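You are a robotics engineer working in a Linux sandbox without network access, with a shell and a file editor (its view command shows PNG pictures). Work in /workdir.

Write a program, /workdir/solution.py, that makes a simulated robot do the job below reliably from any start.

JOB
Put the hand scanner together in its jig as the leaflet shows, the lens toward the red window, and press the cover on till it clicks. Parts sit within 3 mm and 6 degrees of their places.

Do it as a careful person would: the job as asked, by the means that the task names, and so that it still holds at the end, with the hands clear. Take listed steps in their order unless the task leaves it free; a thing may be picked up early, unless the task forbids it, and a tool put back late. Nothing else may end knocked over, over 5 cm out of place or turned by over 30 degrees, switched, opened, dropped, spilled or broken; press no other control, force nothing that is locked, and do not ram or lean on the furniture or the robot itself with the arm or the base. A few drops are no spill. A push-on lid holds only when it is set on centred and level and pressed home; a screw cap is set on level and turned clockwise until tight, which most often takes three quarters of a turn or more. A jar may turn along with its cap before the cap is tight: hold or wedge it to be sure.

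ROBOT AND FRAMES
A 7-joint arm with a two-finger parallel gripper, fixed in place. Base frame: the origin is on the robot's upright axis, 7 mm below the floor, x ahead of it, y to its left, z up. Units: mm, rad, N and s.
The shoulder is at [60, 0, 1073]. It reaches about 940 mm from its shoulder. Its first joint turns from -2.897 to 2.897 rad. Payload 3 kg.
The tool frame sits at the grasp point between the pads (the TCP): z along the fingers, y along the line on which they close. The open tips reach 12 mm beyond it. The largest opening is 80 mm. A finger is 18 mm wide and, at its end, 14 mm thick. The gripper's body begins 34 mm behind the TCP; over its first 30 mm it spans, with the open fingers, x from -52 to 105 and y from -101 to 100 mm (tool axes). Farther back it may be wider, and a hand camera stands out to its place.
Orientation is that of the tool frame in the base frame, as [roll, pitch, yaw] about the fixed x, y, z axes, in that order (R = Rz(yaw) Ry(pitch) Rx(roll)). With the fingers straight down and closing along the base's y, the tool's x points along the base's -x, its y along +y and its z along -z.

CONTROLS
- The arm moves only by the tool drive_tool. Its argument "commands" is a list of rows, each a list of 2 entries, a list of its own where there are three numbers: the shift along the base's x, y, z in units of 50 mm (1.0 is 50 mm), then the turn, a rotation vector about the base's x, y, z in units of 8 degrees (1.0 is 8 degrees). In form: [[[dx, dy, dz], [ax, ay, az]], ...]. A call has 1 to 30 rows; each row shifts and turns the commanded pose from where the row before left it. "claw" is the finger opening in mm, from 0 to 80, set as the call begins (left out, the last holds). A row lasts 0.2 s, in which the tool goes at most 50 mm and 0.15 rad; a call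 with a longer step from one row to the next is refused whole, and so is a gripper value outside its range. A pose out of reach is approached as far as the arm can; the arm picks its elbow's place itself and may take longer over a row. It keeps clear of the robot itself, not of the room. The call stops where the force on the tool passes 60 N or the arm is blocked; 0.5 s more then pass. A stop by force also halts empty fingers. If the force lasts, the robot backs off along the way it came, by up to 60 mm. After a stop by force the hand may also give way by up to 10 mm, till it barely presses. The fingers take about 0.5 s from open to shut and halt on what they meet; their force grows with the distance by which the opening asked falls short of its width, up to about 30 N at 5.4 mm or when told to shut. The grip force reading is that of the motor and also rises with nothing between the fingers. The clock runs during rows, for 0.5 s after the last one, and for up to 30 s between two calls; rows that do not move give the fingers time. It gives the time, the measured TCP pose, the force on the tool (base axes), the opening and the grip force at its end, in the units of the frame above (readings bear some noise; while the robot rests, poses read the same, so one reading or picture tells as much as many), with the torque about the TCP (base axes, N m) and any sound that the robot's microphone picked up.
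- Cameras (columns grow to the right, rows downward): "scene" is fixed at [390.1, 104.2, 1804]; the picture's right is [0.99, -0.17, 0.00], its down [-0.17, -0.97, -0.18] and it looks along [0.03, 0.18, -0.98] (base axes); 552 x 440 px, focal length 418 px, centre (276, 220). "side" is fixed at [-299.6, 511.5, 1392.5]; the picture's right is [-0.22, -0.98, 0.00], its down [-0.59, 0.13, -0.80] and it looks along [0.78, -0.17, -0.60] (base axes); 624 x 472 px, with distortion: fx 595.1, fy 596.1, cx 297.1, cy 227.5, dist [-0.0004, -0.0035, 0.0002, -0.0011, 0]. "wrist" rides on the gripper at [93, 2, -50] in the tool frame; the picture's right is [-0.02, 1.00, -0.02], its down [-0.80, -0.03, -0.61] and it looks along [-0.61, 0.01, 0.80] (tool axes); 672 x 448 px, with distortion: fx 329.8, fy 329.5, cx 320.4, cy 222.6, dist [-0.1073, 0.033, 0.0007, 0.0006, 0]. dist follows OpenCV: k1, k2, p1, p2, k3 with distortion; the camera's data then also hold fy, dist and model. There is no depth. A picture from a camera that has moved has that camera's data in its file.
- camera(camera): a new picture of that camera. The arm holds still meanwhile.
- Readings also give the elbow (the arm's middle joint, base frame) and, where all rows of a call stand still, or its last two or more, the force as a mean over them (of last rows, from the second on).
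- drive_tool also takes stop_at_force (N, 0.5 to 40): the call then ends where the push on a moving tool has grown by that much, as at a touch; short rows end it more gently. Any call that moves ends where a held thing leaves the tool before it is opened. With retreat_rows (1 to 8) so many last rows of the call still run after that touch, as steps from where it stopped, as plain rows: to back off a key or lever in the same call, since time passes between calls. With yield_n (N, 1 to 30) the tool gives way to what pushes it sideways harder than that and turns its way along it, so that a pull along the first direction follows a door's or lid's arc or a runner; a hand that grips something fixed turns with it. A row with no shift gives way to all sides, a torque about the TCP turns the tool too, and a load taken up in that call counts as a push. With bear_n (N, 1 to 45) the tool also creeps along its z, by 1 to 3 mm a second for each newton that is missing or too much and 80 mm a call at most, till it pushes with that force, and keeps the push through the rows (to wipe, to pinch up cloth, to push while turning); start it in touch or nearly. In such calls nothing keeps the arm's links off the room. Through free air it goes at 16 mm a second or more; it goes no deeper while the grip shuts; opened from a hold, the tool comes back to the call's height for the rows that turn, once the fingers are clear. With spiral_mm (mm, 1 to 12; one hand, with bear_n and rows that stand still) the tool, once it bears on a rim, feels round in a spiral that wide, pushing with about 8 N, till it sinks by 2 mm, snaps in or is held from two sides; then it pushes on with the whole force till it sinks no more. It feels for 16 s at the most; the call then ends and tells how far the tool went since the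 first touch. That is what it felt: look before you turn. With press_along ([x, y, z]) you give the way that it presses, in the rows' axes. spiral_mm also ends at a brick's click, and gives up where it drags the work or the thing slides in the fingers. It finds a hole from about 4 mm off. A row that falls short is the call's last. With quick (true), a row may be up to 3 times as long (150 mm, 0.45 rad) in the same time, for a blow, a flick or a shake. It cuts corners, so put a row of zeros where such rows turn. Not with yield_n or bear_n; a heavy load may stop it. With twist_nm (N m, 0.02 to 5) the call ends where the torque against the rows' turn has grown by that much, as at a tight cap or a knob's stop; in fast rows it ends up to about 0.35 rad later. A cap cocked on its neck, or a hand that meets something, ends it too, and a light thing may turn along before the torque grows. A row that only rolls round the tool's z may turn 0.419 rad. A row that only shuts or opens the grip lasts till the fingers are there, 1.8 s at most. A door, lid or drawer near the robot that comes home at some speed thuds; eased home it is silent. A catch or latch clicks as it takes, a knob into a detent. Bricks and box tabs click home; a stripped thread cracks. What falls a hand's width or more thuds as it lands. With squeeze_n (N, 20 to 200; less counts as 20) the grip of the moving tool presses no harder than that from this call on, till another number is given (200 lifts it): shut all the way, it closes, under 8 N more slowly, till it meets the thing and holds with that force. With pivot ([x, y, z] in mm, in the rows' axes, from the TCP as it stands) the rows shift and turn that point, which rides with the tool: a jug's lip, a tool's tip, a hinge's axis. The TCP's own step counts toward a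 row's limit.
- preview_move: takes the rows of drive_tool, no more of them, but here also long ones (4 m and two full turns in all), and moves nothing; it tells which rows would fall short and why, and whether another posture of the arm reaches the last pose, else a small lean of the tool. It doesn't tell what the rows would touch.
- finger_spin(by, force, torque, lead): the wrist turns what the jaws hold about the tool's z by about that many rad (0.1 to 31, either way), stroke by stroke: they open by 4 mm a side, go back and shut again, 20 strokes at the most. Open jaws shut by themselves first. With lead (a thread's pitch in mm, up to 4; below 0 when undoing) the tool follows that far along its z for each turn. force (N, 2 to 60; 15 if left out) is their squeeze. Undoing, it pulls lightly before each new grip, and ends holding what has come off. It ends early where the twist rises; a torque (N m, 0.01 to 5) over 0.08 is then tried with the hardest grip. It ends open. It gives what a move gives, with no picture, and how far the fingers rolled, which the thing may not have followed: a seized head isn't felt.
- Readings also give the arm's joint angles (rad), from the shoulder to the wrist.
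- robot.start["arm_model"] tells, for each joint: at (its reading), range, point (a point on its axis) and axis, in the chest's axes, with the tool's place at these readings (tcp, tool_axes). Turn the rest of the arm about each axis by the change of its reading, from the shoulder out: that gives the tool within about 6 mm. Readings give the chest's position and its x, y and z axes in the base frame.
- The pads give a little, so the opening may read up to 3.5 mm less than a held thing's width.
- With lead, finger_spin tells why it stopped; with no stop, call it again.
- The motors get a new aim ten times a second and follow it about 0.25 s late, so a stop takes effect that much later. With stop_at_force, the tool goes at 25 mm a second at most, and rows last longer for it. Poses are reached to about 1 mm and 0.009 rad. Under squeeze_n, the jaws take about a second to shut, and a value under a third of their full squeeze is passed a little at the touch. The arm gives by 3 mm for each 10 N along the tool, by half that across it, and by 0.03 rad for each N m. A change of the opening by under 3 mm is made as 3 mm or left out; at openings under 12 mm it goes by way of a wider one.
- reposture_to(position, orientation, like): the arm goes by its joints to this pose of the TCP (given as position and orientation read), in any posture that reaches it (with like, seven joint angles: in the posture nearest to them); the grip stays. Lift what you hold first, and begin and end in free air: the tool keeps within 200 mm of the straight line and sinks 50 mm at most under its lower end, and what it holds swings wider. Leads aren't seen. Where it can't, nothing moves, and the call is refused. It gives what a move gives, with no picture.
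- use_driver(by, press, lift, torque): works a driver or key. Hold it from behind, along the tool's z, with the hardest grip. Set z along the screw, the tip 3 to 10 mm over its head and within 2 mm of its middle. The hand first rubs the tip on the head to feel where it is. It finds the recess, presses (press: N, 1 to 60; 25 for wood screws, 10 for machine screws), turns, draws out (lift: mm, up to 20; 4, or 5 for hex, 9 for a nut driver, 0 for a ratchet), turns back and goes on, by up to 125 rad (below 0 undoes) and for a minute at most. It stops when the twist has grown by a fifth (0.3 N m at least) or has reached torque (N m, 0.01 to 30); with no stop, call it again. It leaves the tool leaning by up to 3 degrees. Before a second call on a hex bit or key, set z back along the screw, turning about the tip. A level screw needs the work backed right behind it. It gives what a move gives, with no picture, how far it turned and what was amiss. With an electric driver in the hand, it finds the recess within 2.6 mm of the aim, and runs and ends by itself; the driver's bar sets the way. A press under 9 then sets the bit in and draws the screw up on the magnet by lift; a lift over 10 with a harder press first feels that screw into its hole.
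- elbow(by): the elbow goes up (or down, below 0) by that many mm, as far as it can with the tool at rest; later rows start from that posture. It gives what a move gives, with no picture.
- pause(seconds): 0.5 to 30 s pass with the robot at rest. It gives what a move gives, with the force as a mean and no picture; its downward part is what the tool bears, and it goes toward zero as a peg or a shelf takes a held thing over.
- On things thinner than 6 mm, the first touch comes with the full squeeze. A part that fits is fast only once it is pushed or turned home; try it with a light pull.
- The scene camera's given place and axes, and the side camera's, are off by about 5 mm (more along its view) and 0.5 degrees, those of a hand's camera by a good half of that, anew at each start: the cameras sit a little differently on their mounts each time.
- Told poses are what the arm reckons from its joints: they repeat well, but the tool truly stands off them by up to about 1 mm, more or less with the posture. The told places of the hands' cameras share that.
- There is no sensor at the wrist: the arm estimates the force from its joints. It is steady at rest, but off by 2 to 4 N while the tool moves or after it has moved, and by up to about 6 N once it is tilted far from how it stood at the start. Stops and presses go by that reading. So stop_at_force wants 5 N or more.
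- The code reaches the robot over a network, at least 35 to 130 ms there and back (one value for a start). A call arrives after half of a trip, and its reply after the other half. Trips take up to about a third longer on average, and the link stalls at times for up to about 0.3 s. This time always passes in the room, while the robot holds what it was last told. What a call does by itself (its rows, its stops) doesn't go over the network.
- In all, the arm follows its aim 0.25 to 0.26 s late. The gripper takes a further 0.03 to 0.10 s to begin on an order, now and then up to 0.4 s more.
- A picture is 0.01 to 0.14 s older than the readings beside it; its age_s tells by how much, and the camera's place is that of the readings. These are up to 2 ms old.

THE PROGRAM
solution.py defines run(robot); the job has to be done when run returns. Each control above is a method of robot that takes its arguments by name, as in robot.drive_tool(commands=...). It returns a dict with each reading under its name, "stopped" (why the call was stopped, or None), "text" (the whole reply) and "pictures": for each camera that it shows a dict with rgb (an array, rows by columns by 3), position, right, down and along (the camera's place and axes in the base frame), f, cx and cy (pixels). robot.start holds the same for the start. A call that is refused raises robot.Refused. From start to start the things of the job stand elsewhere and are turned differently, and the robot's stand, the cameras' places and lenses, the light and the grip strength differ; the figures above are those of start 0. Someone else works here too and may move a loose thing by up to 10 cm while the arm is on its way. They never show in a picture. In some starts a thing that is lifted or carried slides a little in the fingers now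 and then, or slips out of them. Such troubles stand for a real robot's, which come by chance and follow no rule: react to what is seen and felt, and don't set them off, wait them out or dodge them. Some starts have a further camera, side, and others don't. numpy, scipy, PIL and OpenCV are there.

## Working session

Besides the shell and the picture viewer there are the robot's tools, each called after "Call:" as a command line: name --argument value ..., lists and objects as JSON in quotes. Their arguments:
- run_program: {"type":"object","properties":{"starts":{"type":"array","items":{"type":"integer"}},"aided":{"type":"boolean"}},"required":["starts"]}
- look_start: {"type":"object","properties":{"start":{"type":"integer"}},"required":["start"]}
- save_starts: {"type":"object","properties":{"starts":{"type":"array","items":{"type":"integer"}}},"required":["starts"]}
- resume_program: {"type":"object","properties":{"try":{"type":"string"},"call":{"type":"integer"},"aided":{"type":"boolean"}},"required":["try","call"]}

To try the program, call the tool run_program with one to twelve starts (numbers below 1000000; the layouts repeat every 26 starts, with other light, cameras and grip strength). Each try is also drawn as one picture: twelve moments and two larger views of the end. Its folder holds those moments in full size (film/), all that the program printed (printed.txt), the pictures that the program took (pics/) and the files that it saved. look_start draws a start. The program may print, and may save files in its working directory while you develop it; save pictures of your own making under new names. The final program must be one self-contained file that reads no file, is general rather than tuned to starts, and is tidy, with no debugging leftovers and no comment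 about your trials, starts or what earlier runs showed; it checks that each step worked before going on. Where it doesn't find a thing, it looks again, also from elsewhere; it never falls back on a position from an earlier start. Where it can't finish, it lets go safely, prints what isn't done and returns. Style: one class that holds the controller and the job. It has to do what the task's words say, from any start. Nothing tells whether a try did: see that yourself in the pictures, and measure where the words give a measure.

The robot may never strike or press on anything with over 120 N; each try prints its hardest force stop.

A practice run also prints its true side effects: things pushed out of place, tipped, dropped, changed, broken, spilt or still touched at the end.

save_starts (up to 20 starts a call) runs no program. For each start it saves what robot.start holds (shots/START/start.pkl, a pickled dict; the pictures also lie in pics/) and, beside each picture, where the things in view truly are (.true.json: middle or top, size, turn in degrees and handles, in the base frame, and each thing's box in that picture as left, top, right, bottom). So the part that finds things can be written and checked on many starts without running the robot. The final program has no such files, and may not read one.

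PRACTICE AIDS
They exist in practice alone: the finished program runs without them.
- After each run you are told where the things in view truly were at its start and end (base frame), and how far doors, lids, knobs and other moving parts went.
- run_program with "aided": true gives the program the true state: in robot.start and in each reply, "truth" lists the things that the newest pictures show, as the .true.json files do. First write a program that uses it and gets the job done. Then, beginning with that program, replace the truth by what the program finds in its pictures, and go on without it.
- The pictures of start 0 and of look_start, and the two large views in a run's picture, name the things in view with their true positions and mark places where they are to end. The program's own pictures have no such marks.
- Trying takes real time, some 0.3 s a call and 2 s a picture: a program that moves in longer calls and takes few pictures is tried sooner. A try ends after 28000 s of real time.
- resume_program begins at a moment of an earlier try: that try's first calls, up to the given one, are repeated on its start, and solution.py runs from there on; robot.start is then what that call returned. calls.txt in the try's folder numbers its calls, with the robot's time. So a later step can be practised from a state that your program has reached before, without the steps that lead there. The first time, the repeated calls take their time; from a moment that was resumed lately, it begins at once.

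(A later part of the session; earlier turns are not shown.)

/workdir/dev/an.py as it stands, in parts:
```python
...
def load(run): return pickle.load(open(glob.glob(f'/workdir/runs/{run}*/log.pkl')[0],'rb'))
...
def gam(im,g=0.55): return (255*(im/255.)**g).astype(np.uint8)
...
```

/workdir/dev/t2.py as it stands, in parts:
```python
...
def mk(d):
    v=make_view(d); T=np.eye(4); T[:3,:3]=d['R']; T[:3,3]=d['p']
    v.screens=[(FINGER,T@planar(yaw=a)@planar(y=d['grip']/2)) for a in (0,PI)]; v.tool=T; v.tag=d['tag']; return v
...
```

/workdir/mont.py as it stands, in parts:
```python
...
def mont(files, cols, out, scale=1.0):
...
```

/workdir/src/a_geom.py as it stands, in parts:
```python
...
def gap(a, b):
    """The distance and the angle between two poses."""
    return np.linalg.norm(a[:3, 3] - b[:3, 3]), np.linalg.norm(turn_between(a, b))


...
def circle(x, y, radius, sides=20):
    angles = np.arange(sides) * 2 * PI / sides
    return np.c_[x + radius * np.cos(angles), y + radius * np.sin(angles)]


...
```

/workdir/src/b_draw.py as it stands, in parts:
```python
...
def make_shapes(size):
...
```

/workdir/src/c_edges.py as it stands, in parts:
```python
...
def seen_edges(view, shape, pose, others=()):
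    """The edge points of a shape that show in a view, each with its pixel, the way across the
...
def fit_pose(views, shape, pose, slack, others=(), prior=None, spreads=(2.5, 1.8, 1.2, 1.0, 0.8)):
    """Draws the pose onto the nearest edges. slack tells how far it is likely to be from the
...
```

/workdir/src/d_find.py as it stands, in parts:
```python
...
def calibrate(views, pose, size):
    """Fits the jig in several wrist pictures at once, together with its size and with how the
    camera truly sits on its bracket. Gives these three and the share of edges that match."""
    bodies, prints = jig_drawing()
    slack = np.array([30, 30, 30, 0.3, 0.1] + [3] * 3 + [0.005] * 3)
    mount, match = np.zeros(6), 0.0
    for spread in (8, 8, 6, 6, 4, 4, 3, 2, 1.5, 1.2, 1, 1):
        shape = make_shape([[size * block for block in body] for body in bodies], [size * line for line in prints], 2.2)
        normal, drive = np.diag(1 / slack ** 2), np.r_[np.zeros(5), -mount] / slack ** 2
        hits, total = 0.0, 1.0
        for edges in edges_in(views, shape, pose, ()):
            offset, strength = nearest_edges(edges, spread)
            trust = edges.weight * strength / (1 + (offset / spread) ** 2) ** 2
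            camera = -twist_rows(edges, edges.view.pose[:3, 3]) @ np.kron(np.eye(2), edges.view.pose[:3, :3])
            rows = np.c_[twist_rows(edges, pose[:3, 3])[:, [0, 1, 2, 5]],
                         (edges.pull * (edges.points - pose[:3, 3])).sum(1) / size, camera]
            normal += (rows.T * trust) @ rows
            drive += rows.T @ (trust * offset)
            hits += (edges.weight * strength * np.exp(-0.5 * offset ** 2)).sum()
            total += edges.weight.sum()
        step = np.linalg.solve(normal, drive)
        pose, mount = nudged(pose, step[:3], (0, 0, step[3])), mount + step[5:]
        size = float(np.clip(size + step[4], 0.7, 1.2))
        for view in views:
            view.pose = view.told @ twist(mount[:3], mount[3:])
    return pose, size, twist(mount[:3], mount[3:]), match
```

View /workdir/v/a.png

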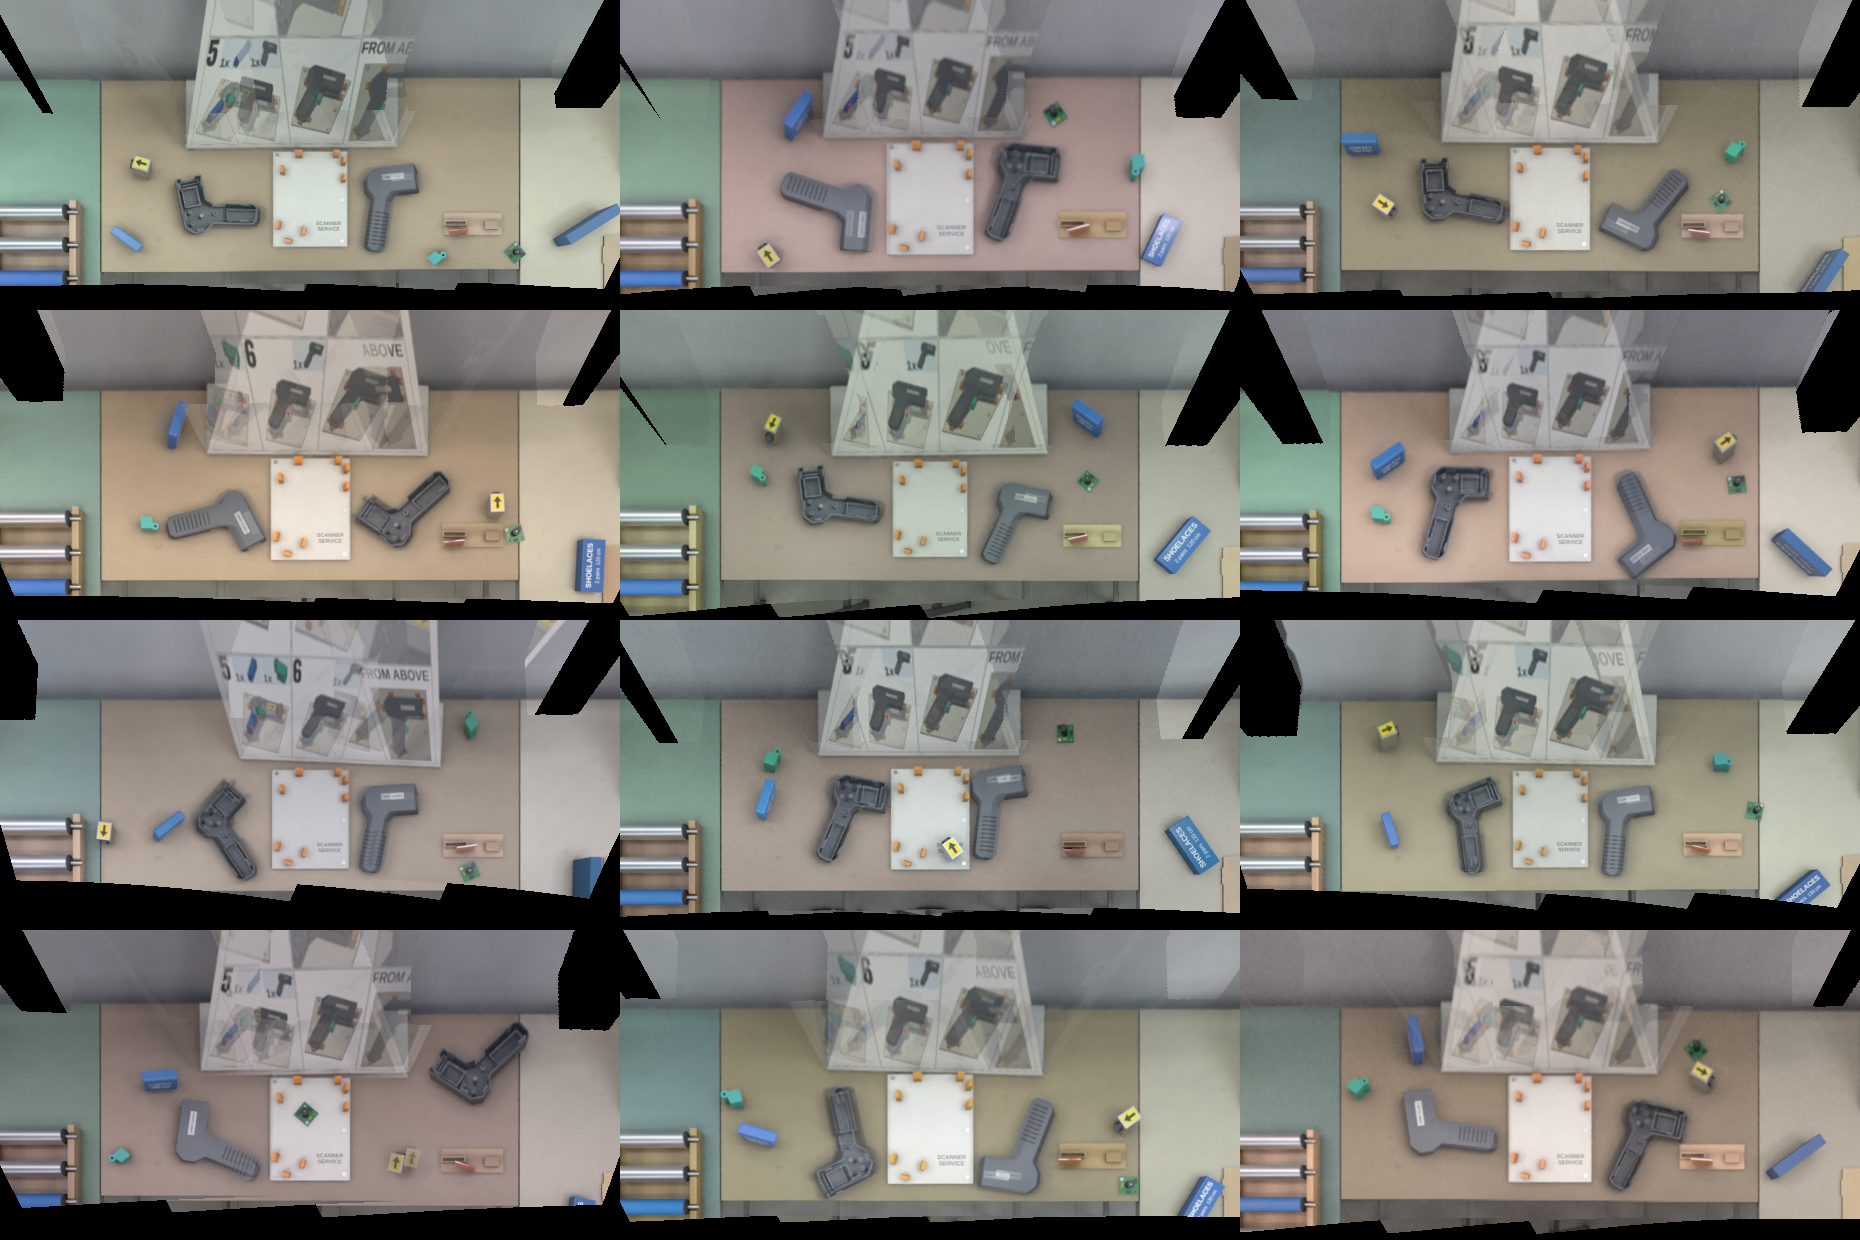

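```bash
cd /workdir/dev; sed -i 's/^        size = float(np.clip(size + step\[4\], 0.7, 1.2))/        size, match = float(np.clip(size + step[4], 0.7, 1.2)), hits \/ total/' ../src/d_find.py; cat > t3.py <<'E'
from t2 import *
def draw(v,items,z=3,g=.6,pad=10):
    im=gam(np.clip(v.image,0,255)[:,:,::-1],g); E=[seen_edges(v,s,T) for s,T in items]; px=np.vstack([e.pixels for e in E])
    lo=np.maximum(px.min(0)-pad,0).astype(int); hi=(px.max(0)+pad).astype(int)
    im=im[lo[1]:hi[1],lo[0]:hi[0]]
    if z>20: z=z/max(im.shape[:2])
    im=cv2.resize(im,None,fx=z,fy=z,interpolation=cv2.INTER_CUBIC)
    for q in (px-lo+.5)*z-.5: cv2.circle(im,tuple(np.round(q*8).astype(int).tolist()),6,(0,0,255),-1,cv2.LINE_AA,3)
    return im
if __name__=='__main__':
  C=pickle.load(open('cal008.pkl','rb')); ims=[]
  for s in range(12):
    L=pickle.load(open(f'/workdir/runs/008_start{s}/log.pkl','rb')); V=[mk(d) for d in L]; tr=L[-1]['truth']; T,k,M=C[s]
    for v in V: v.pose=v.told@M
    S=make_shapes(k); o=[]
    for v in V[2:9]:
        T2,m=fit_pose([v],S['jig'],T,[5,5,5,1e-4,1e-4,.1]); o.append(f'{m:.2f} {gap(T,T2)[0]:.1f}')
    print(s,' | '.join(o))
    if s in (3,8): ims+=[draw(V[i],[(S['jig'],T)],z=620) for i in (3,5,7)]
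  mont(ims,3,'../v/a.png')
E
python3 t3.py
```

```text
0 0.88 0.3 | 0.89 0.4 | 0.82 0.2 | 0.79 0.3 | 0.79 0.2 | 0.75 0.2 | 0.80 0.2
1 0.80 0.8 | 0.81 0.3 | 0.73 0.4 | 0.74 0.7 | 0.78 0.5 | 0.67 0.4 | 0.80 1.0
2 0.85 0.1 | 0.88 0.1 | 0.80 0.1 | 0.76 0.3 | 0.77 0.1 | 0.77 0.2 | 0.85 0.1
3 0.85 0.7 | 0.89 1.1 | 0.76 0.3 | 0.70 1.8 | 0.75 0.5 | 0.73 2.0 | 0.52 1.0
4 0.86 0.4 | 0.88 0.3 | 0.79 0.2 | 0.74 0.2 | 0.77 0.1 | 0.77 0.3 | 0.79 0.3
5 0.85 0.8 | 0.86 2.1 | 0.75 1.7 | 0.27 1.3 | 0.75 0.1 | 0.21 1.6 | 0.34 0.3
6 0.84 0.3 | 0.86 0.1 | 0.73 0.3 | 0.71 0.2 | 0.78 0.1 | 0.72 0.3 | 0.79 0.3
7 0.90 0.1 | 0.90 0.2 | 0.79 0.5 | 0.78 0.1 | 0.80 0.2 | 0.75 0.1 | 0.84 0.3
8 0.88 1.0 | 0.89 1.7 | 0.77 0.9 | 0.36 0.4 | 0.77 0.1 | 0.28 1.6 | 0.23 2.0
9 0.87 0.2 | 0.86 0.4 | 0.68 1.9 | 0.76 0.8 | 0.75 0.3 | 0.77 0.5 | 0.76 1.2
10 0.86 0.2 | 0.89 0.2 | 0.78 0.1 | 0.74 0.2 | 0.83 0.7 | 0.72 0.1 | 0.84 0.2
11 0.81 0.4 | 0.86 0.3 | 0.78 0.2 | 0.73 0.3 | 0.74 0.2 | 0.70 0.2 | 0.84 0.2
```

View /workdir/v/a.png

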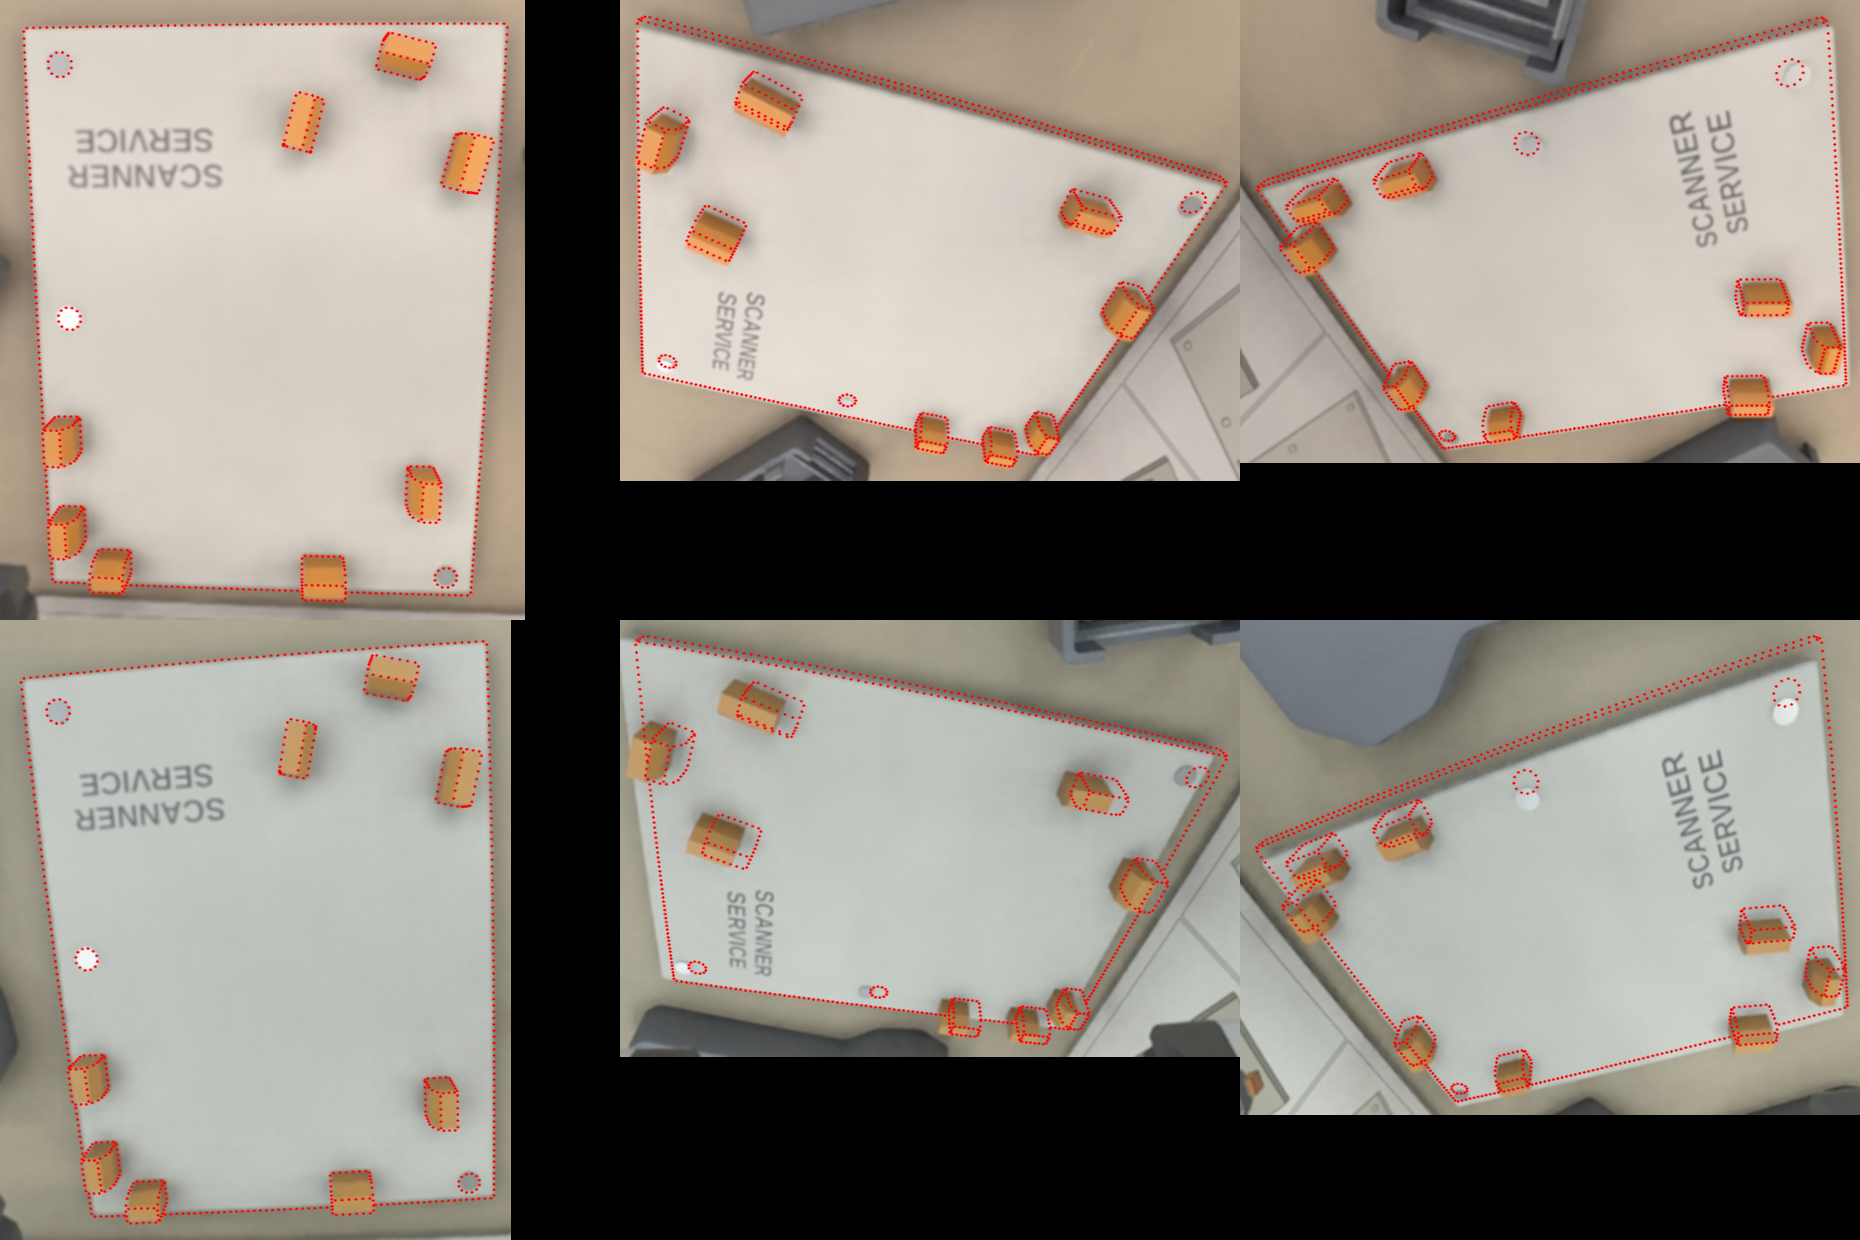

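```bash
cd /workdir && ls . src dev runs && cat src/a_geom.py
```

```text
.:
dev
info.txt
mont.py
pics
runs
shots
solution.py
src
start0
v

dev:
an.py
ba.py
base.py
cal008.pkl
e1.py
e2.py
e3.py
e4.py
g1.py
g2.py
g3.py
geo.py
h005.npy
h007.npy
params.json
state.pkl
t1.py
t2.py
t3.py

runs:
003_start21
004_start21
005_start22
007_start10
008_start0
008_start1
008_start10
008_start11
008_start2
008_start3
008_start4
008_start5
008_start6
008_start7
008_start8
008_start9

src:
a_geom.py
b_draw.py
c_edges.py
d_find.py
"""Puts the hand scanner together in its jig.

Every part is found by fitting a drawing of it to the edges in the wrist camera's pictures: on
the bench, in the fingers and in its seat. Lengths are in mm, angles in rad, poses are 4 x 4.
"""
import itertools
import math
from types import SimpleNamespace as Record

import cv2
import numpy as np
from scipy import ndimage
from scipy.spatial import ConvexHull
from scipy.spatial.transform import Rotation

PI = math.pi


# ---------------------------------------------------------------------------------- geometry

def wrap(angle):
    return (angle + PI) % (2 * PI) - PI


def unit(v):
    return v / np.maximum(np.linalg.norm(v, axis=-1, keepdims=True), 1e-9)


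def twist(shift=(0, 0, 0), turn=(0, 0, 0)):
    """The pose with this origin and rotation vector."""
    pose = np.eye(4)
    pose[:3, :3] = Rotation.from_rotvec(turn).as_matrix()
    pose[:3, 3] = shift
    return pose


def planar(x=0.0, y=0.0, z=0.0, yaw=0.0):
    c, s = math.cos(yaw), math.sin(yaw)
    return np.array([[c, -s, 0, x], [s, c, 0, y], [0, 0, 1, z], [0, 0, 0, 1.0]])


def inverse(pose):
    back = np.eye(4)
    back[:3, :3] = pose[:3, :3].T
    back[:3, 3] = -pose[:3, :3].T @ pose[:3, 3]
    return back


def carry(pose, points):
    return np.asarray(points, float) @ pose[:3, :3].T + pose[:3, 3]


def nudged(pose, shift=(0, 0, 0), turn=(0, 0, 0)):
    """The pose shifted and turned about its own origin, both in the base's axes."""
    moved = twist(pose[:3, 3] + shift, turn)
    moved[:3, :3] = moved[:3, :3] @ pose[:3, :3]
    return moved


def raised(pose, height):
    return planar(z=height) @ pose


def yaw_of(pose):
    return math.atan2(pose[1, 0] - pose[0, 1], pose[0, 0] + pose[1, 1])


def tilt_of(pose):
    return math.acos(np.clip(pose[2, 2], -1, 1))


def turn_between(a, b):
    return Rotation.from_matrix(b[:3, :3] @ a[:3, :3].T).as_rotvec()


def gap(a, b):
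    """The distance and the angle between two poses."""
    return np.linalg.norm(a[:3, 3] - b[:3, 3]), np.linalg.norm(turn_between(a, b))


def lattice(*axes):
    return np.stack(np.meshgrid(*axes, indexing='ij'), -1).reshape(-1, len(axes)).astype(float)


# ------------------------------------------------------------------------------------ shapes

def rectangle(x, y, length, width, yaw=0.0):
    corners = np.array([[1, -1, 0], [1, 1, 0], [-1, 1, 0], [-1, -1, 0]]) * [length / 2, width / 2, 0]
    return carry(planar(x, y, 0, yaw), corners)[:, :2]


def circle(x, y, radius, sides=20):
    angles = np.arange(sides) * 2 * PI / sides
    return np.c_[x + radius * np.cos(angles), y + radius * np.sin(angles)]


def inset(outline, by):
    """An anticlockwise outline with every side moved inward."""
    outline = np.asarray(outline, float)
    along = unit(np.roll(outline, -1, 0) - outline)
    after = np.c_[-along[:, 1], along[:, 0]]
    before = np.roll(after, 1, 0)
    return outline + by * (before + after) / (1 + (before * after).sum(1))[:, None]


def level(outline, z):
    return np.c_[np.asarray(outline, float), np.full(len(outline), z)]


def prism(outline, low, high):
    return np.vstack([level(outline, low), level(outline, high)])


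def walls(outline, thickness, low, high, draft=0.0):
    """One block for each side of an outline. The height may differ from side to side, and the
    foot stands in by the draft."""
    count, blocks = len(outline), []
    for side, top in enumerate(np.broadcast_to(high, count)):
        ends = [side, (side + 1) % count]
        lean = draft * (np.max(high) - top) / (np.max(high) - low)
        rings = [(draft, low), (draft + thickness, low), (lean, top), (lean + thickness, top)]
        blocks.append(np.vstack([level(inset(outline, by)[ends], z) for by, z in rings]))
    return blocks


def rounded_box(size, radius):
    ball = unit(lattice([0, 1], [0, 1], [0, 1])[1:]) * radius
    corner = np.array(size) / 2 - radius + ball
    return np.vstack([corner * sign for sign in lattice([-1, 1], [-1, 1], [-1, 1])]) + [0, 0, size[2] / 2]


def block_edges(hull):
    """(corner, corner, normal, normal) for every true edge of a convex block."""
    for face, others in enumerate(hull.neighbors):
        for corner, other in enumerate(others):
            left, right = hull.equations[face, :3], hull.equations[other, :3]
            if other > face and left @ right < 0.9995:
                yield (*np.delete(hull.simplices[face], corner), left, right)


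def make_shape(bodies, prints=(), spacing=1.5):
    """Samples the edges of a thing. A body is a list of convex blocks fused into one piece, a
    print is an anticlockwise line on a face."""
    blocks = [block for body in bodies for block in body]
    corners = np.vstack(blocks + list(prints))
    rows, planes, first = [], [], 0

    def sample(a, b, left, right, sharp, fused=()):
        count = max(1, round(np.linalg.norm(corners[b] - corners[a]) / spacing))
        share = (np.arange(count) + 0.5) / count
        points = corners[a] + share[:, None] * (corners[b] - corners[a])
        free = np.ones(count, bool)
        for other in fused:
            free &= (points @ other.equations[:, :3].T + other.equations[:, 3]).max(1) > 0.05
        rows.extend((a, b, s, sharp, *left, *right) for s in share[free])

    for body in bodies:
        hulls = [ConvexHull(block) for block in body]
        for hull in hulls:
            for a, b, left, right in block_edges(hull):
                sample(first + a, first + b, left, right, left @ right < 0.6,
                       [other for other in hulls if other is not hull])
            planes.append(np.unique(hull.equations.round(5), axis=0))
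            first += len(hull.points)
    for line in prints:
        normal = unit(np.cross(line, np.roll(line, -1, 0)).sum(0))
        for i in range(len(line)):
            sample(first + i, first + (i + 1) % len(line), normal, normal, True)
        first += len(line)
    rows = np.array(rows, float)
    a, b = corners[rows[:, 0].astype(int)], corners[rows[:, 1].astype(int)]
    solid = np.vstack(blocks)
    return Record(points=a + rows[:, 2:3] * (b - a), tangents=unit(b - a), sharp=rows[:, 3] > 0,
                  left=rows[:, 4:7], right=rows[:, 7:10], blocks=blocks, planes=np.vstack(planes),
                  starts=np.cumsum([0] + [len(p) for p in planes[:-1]]),
                  rows=rows, allcorners=corners,  # DEV
                  corners=solid[ConvexHull(solid).vertices], middle=(solid.min(0) + solid.max(0)) / 2,
                  radius=np.linalg.norm(np.ptp(solid, axis=0)) / 2)


def hidden_by(shape, pose, eye, points):
    """Which points the shape hides from the eye."""
    back = inverse(pose)
    eye, points = carry(back, eye), carry(back, points)
    rays = unit(eye - points)
    hidden = np.zeros(len(points), bool)
    near = np.linalg.norm(np.cross(shape.middle - points, rays), axis=1) < shape.radius
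    if near.any():
        outside = points[near] @ shape.planes[:, :3].T + shape.planes[:, 3] + 0.03
        slope = rays[near] @ shape.planes[:, :3].T
        slope[np.abs(slope) < 1e-9] = 1e-9
        meet = -outside / slope
        enter = np.maximum.reduceat(np.where(slope < 0, meet, 0), shape.starts, axis=1)
        leave = np.minimum.reduceat(np.where(slope > 0, meet, np.inf), shape.starts, axis=1)
        hidden[near] = (leave > np.maximum(enter, 0)).any(1)
    return hidden


def clearance(shape, pose, points):
    """About how far each point lies outside the shape; below zero inside."""
    outside = carry(inverse(pose), points) @ shape.planes[:, :3].T + shape.planes[:, 3]
    return np.maximum.reduceat(outside, shape.starts, axis=1).min(1)
```

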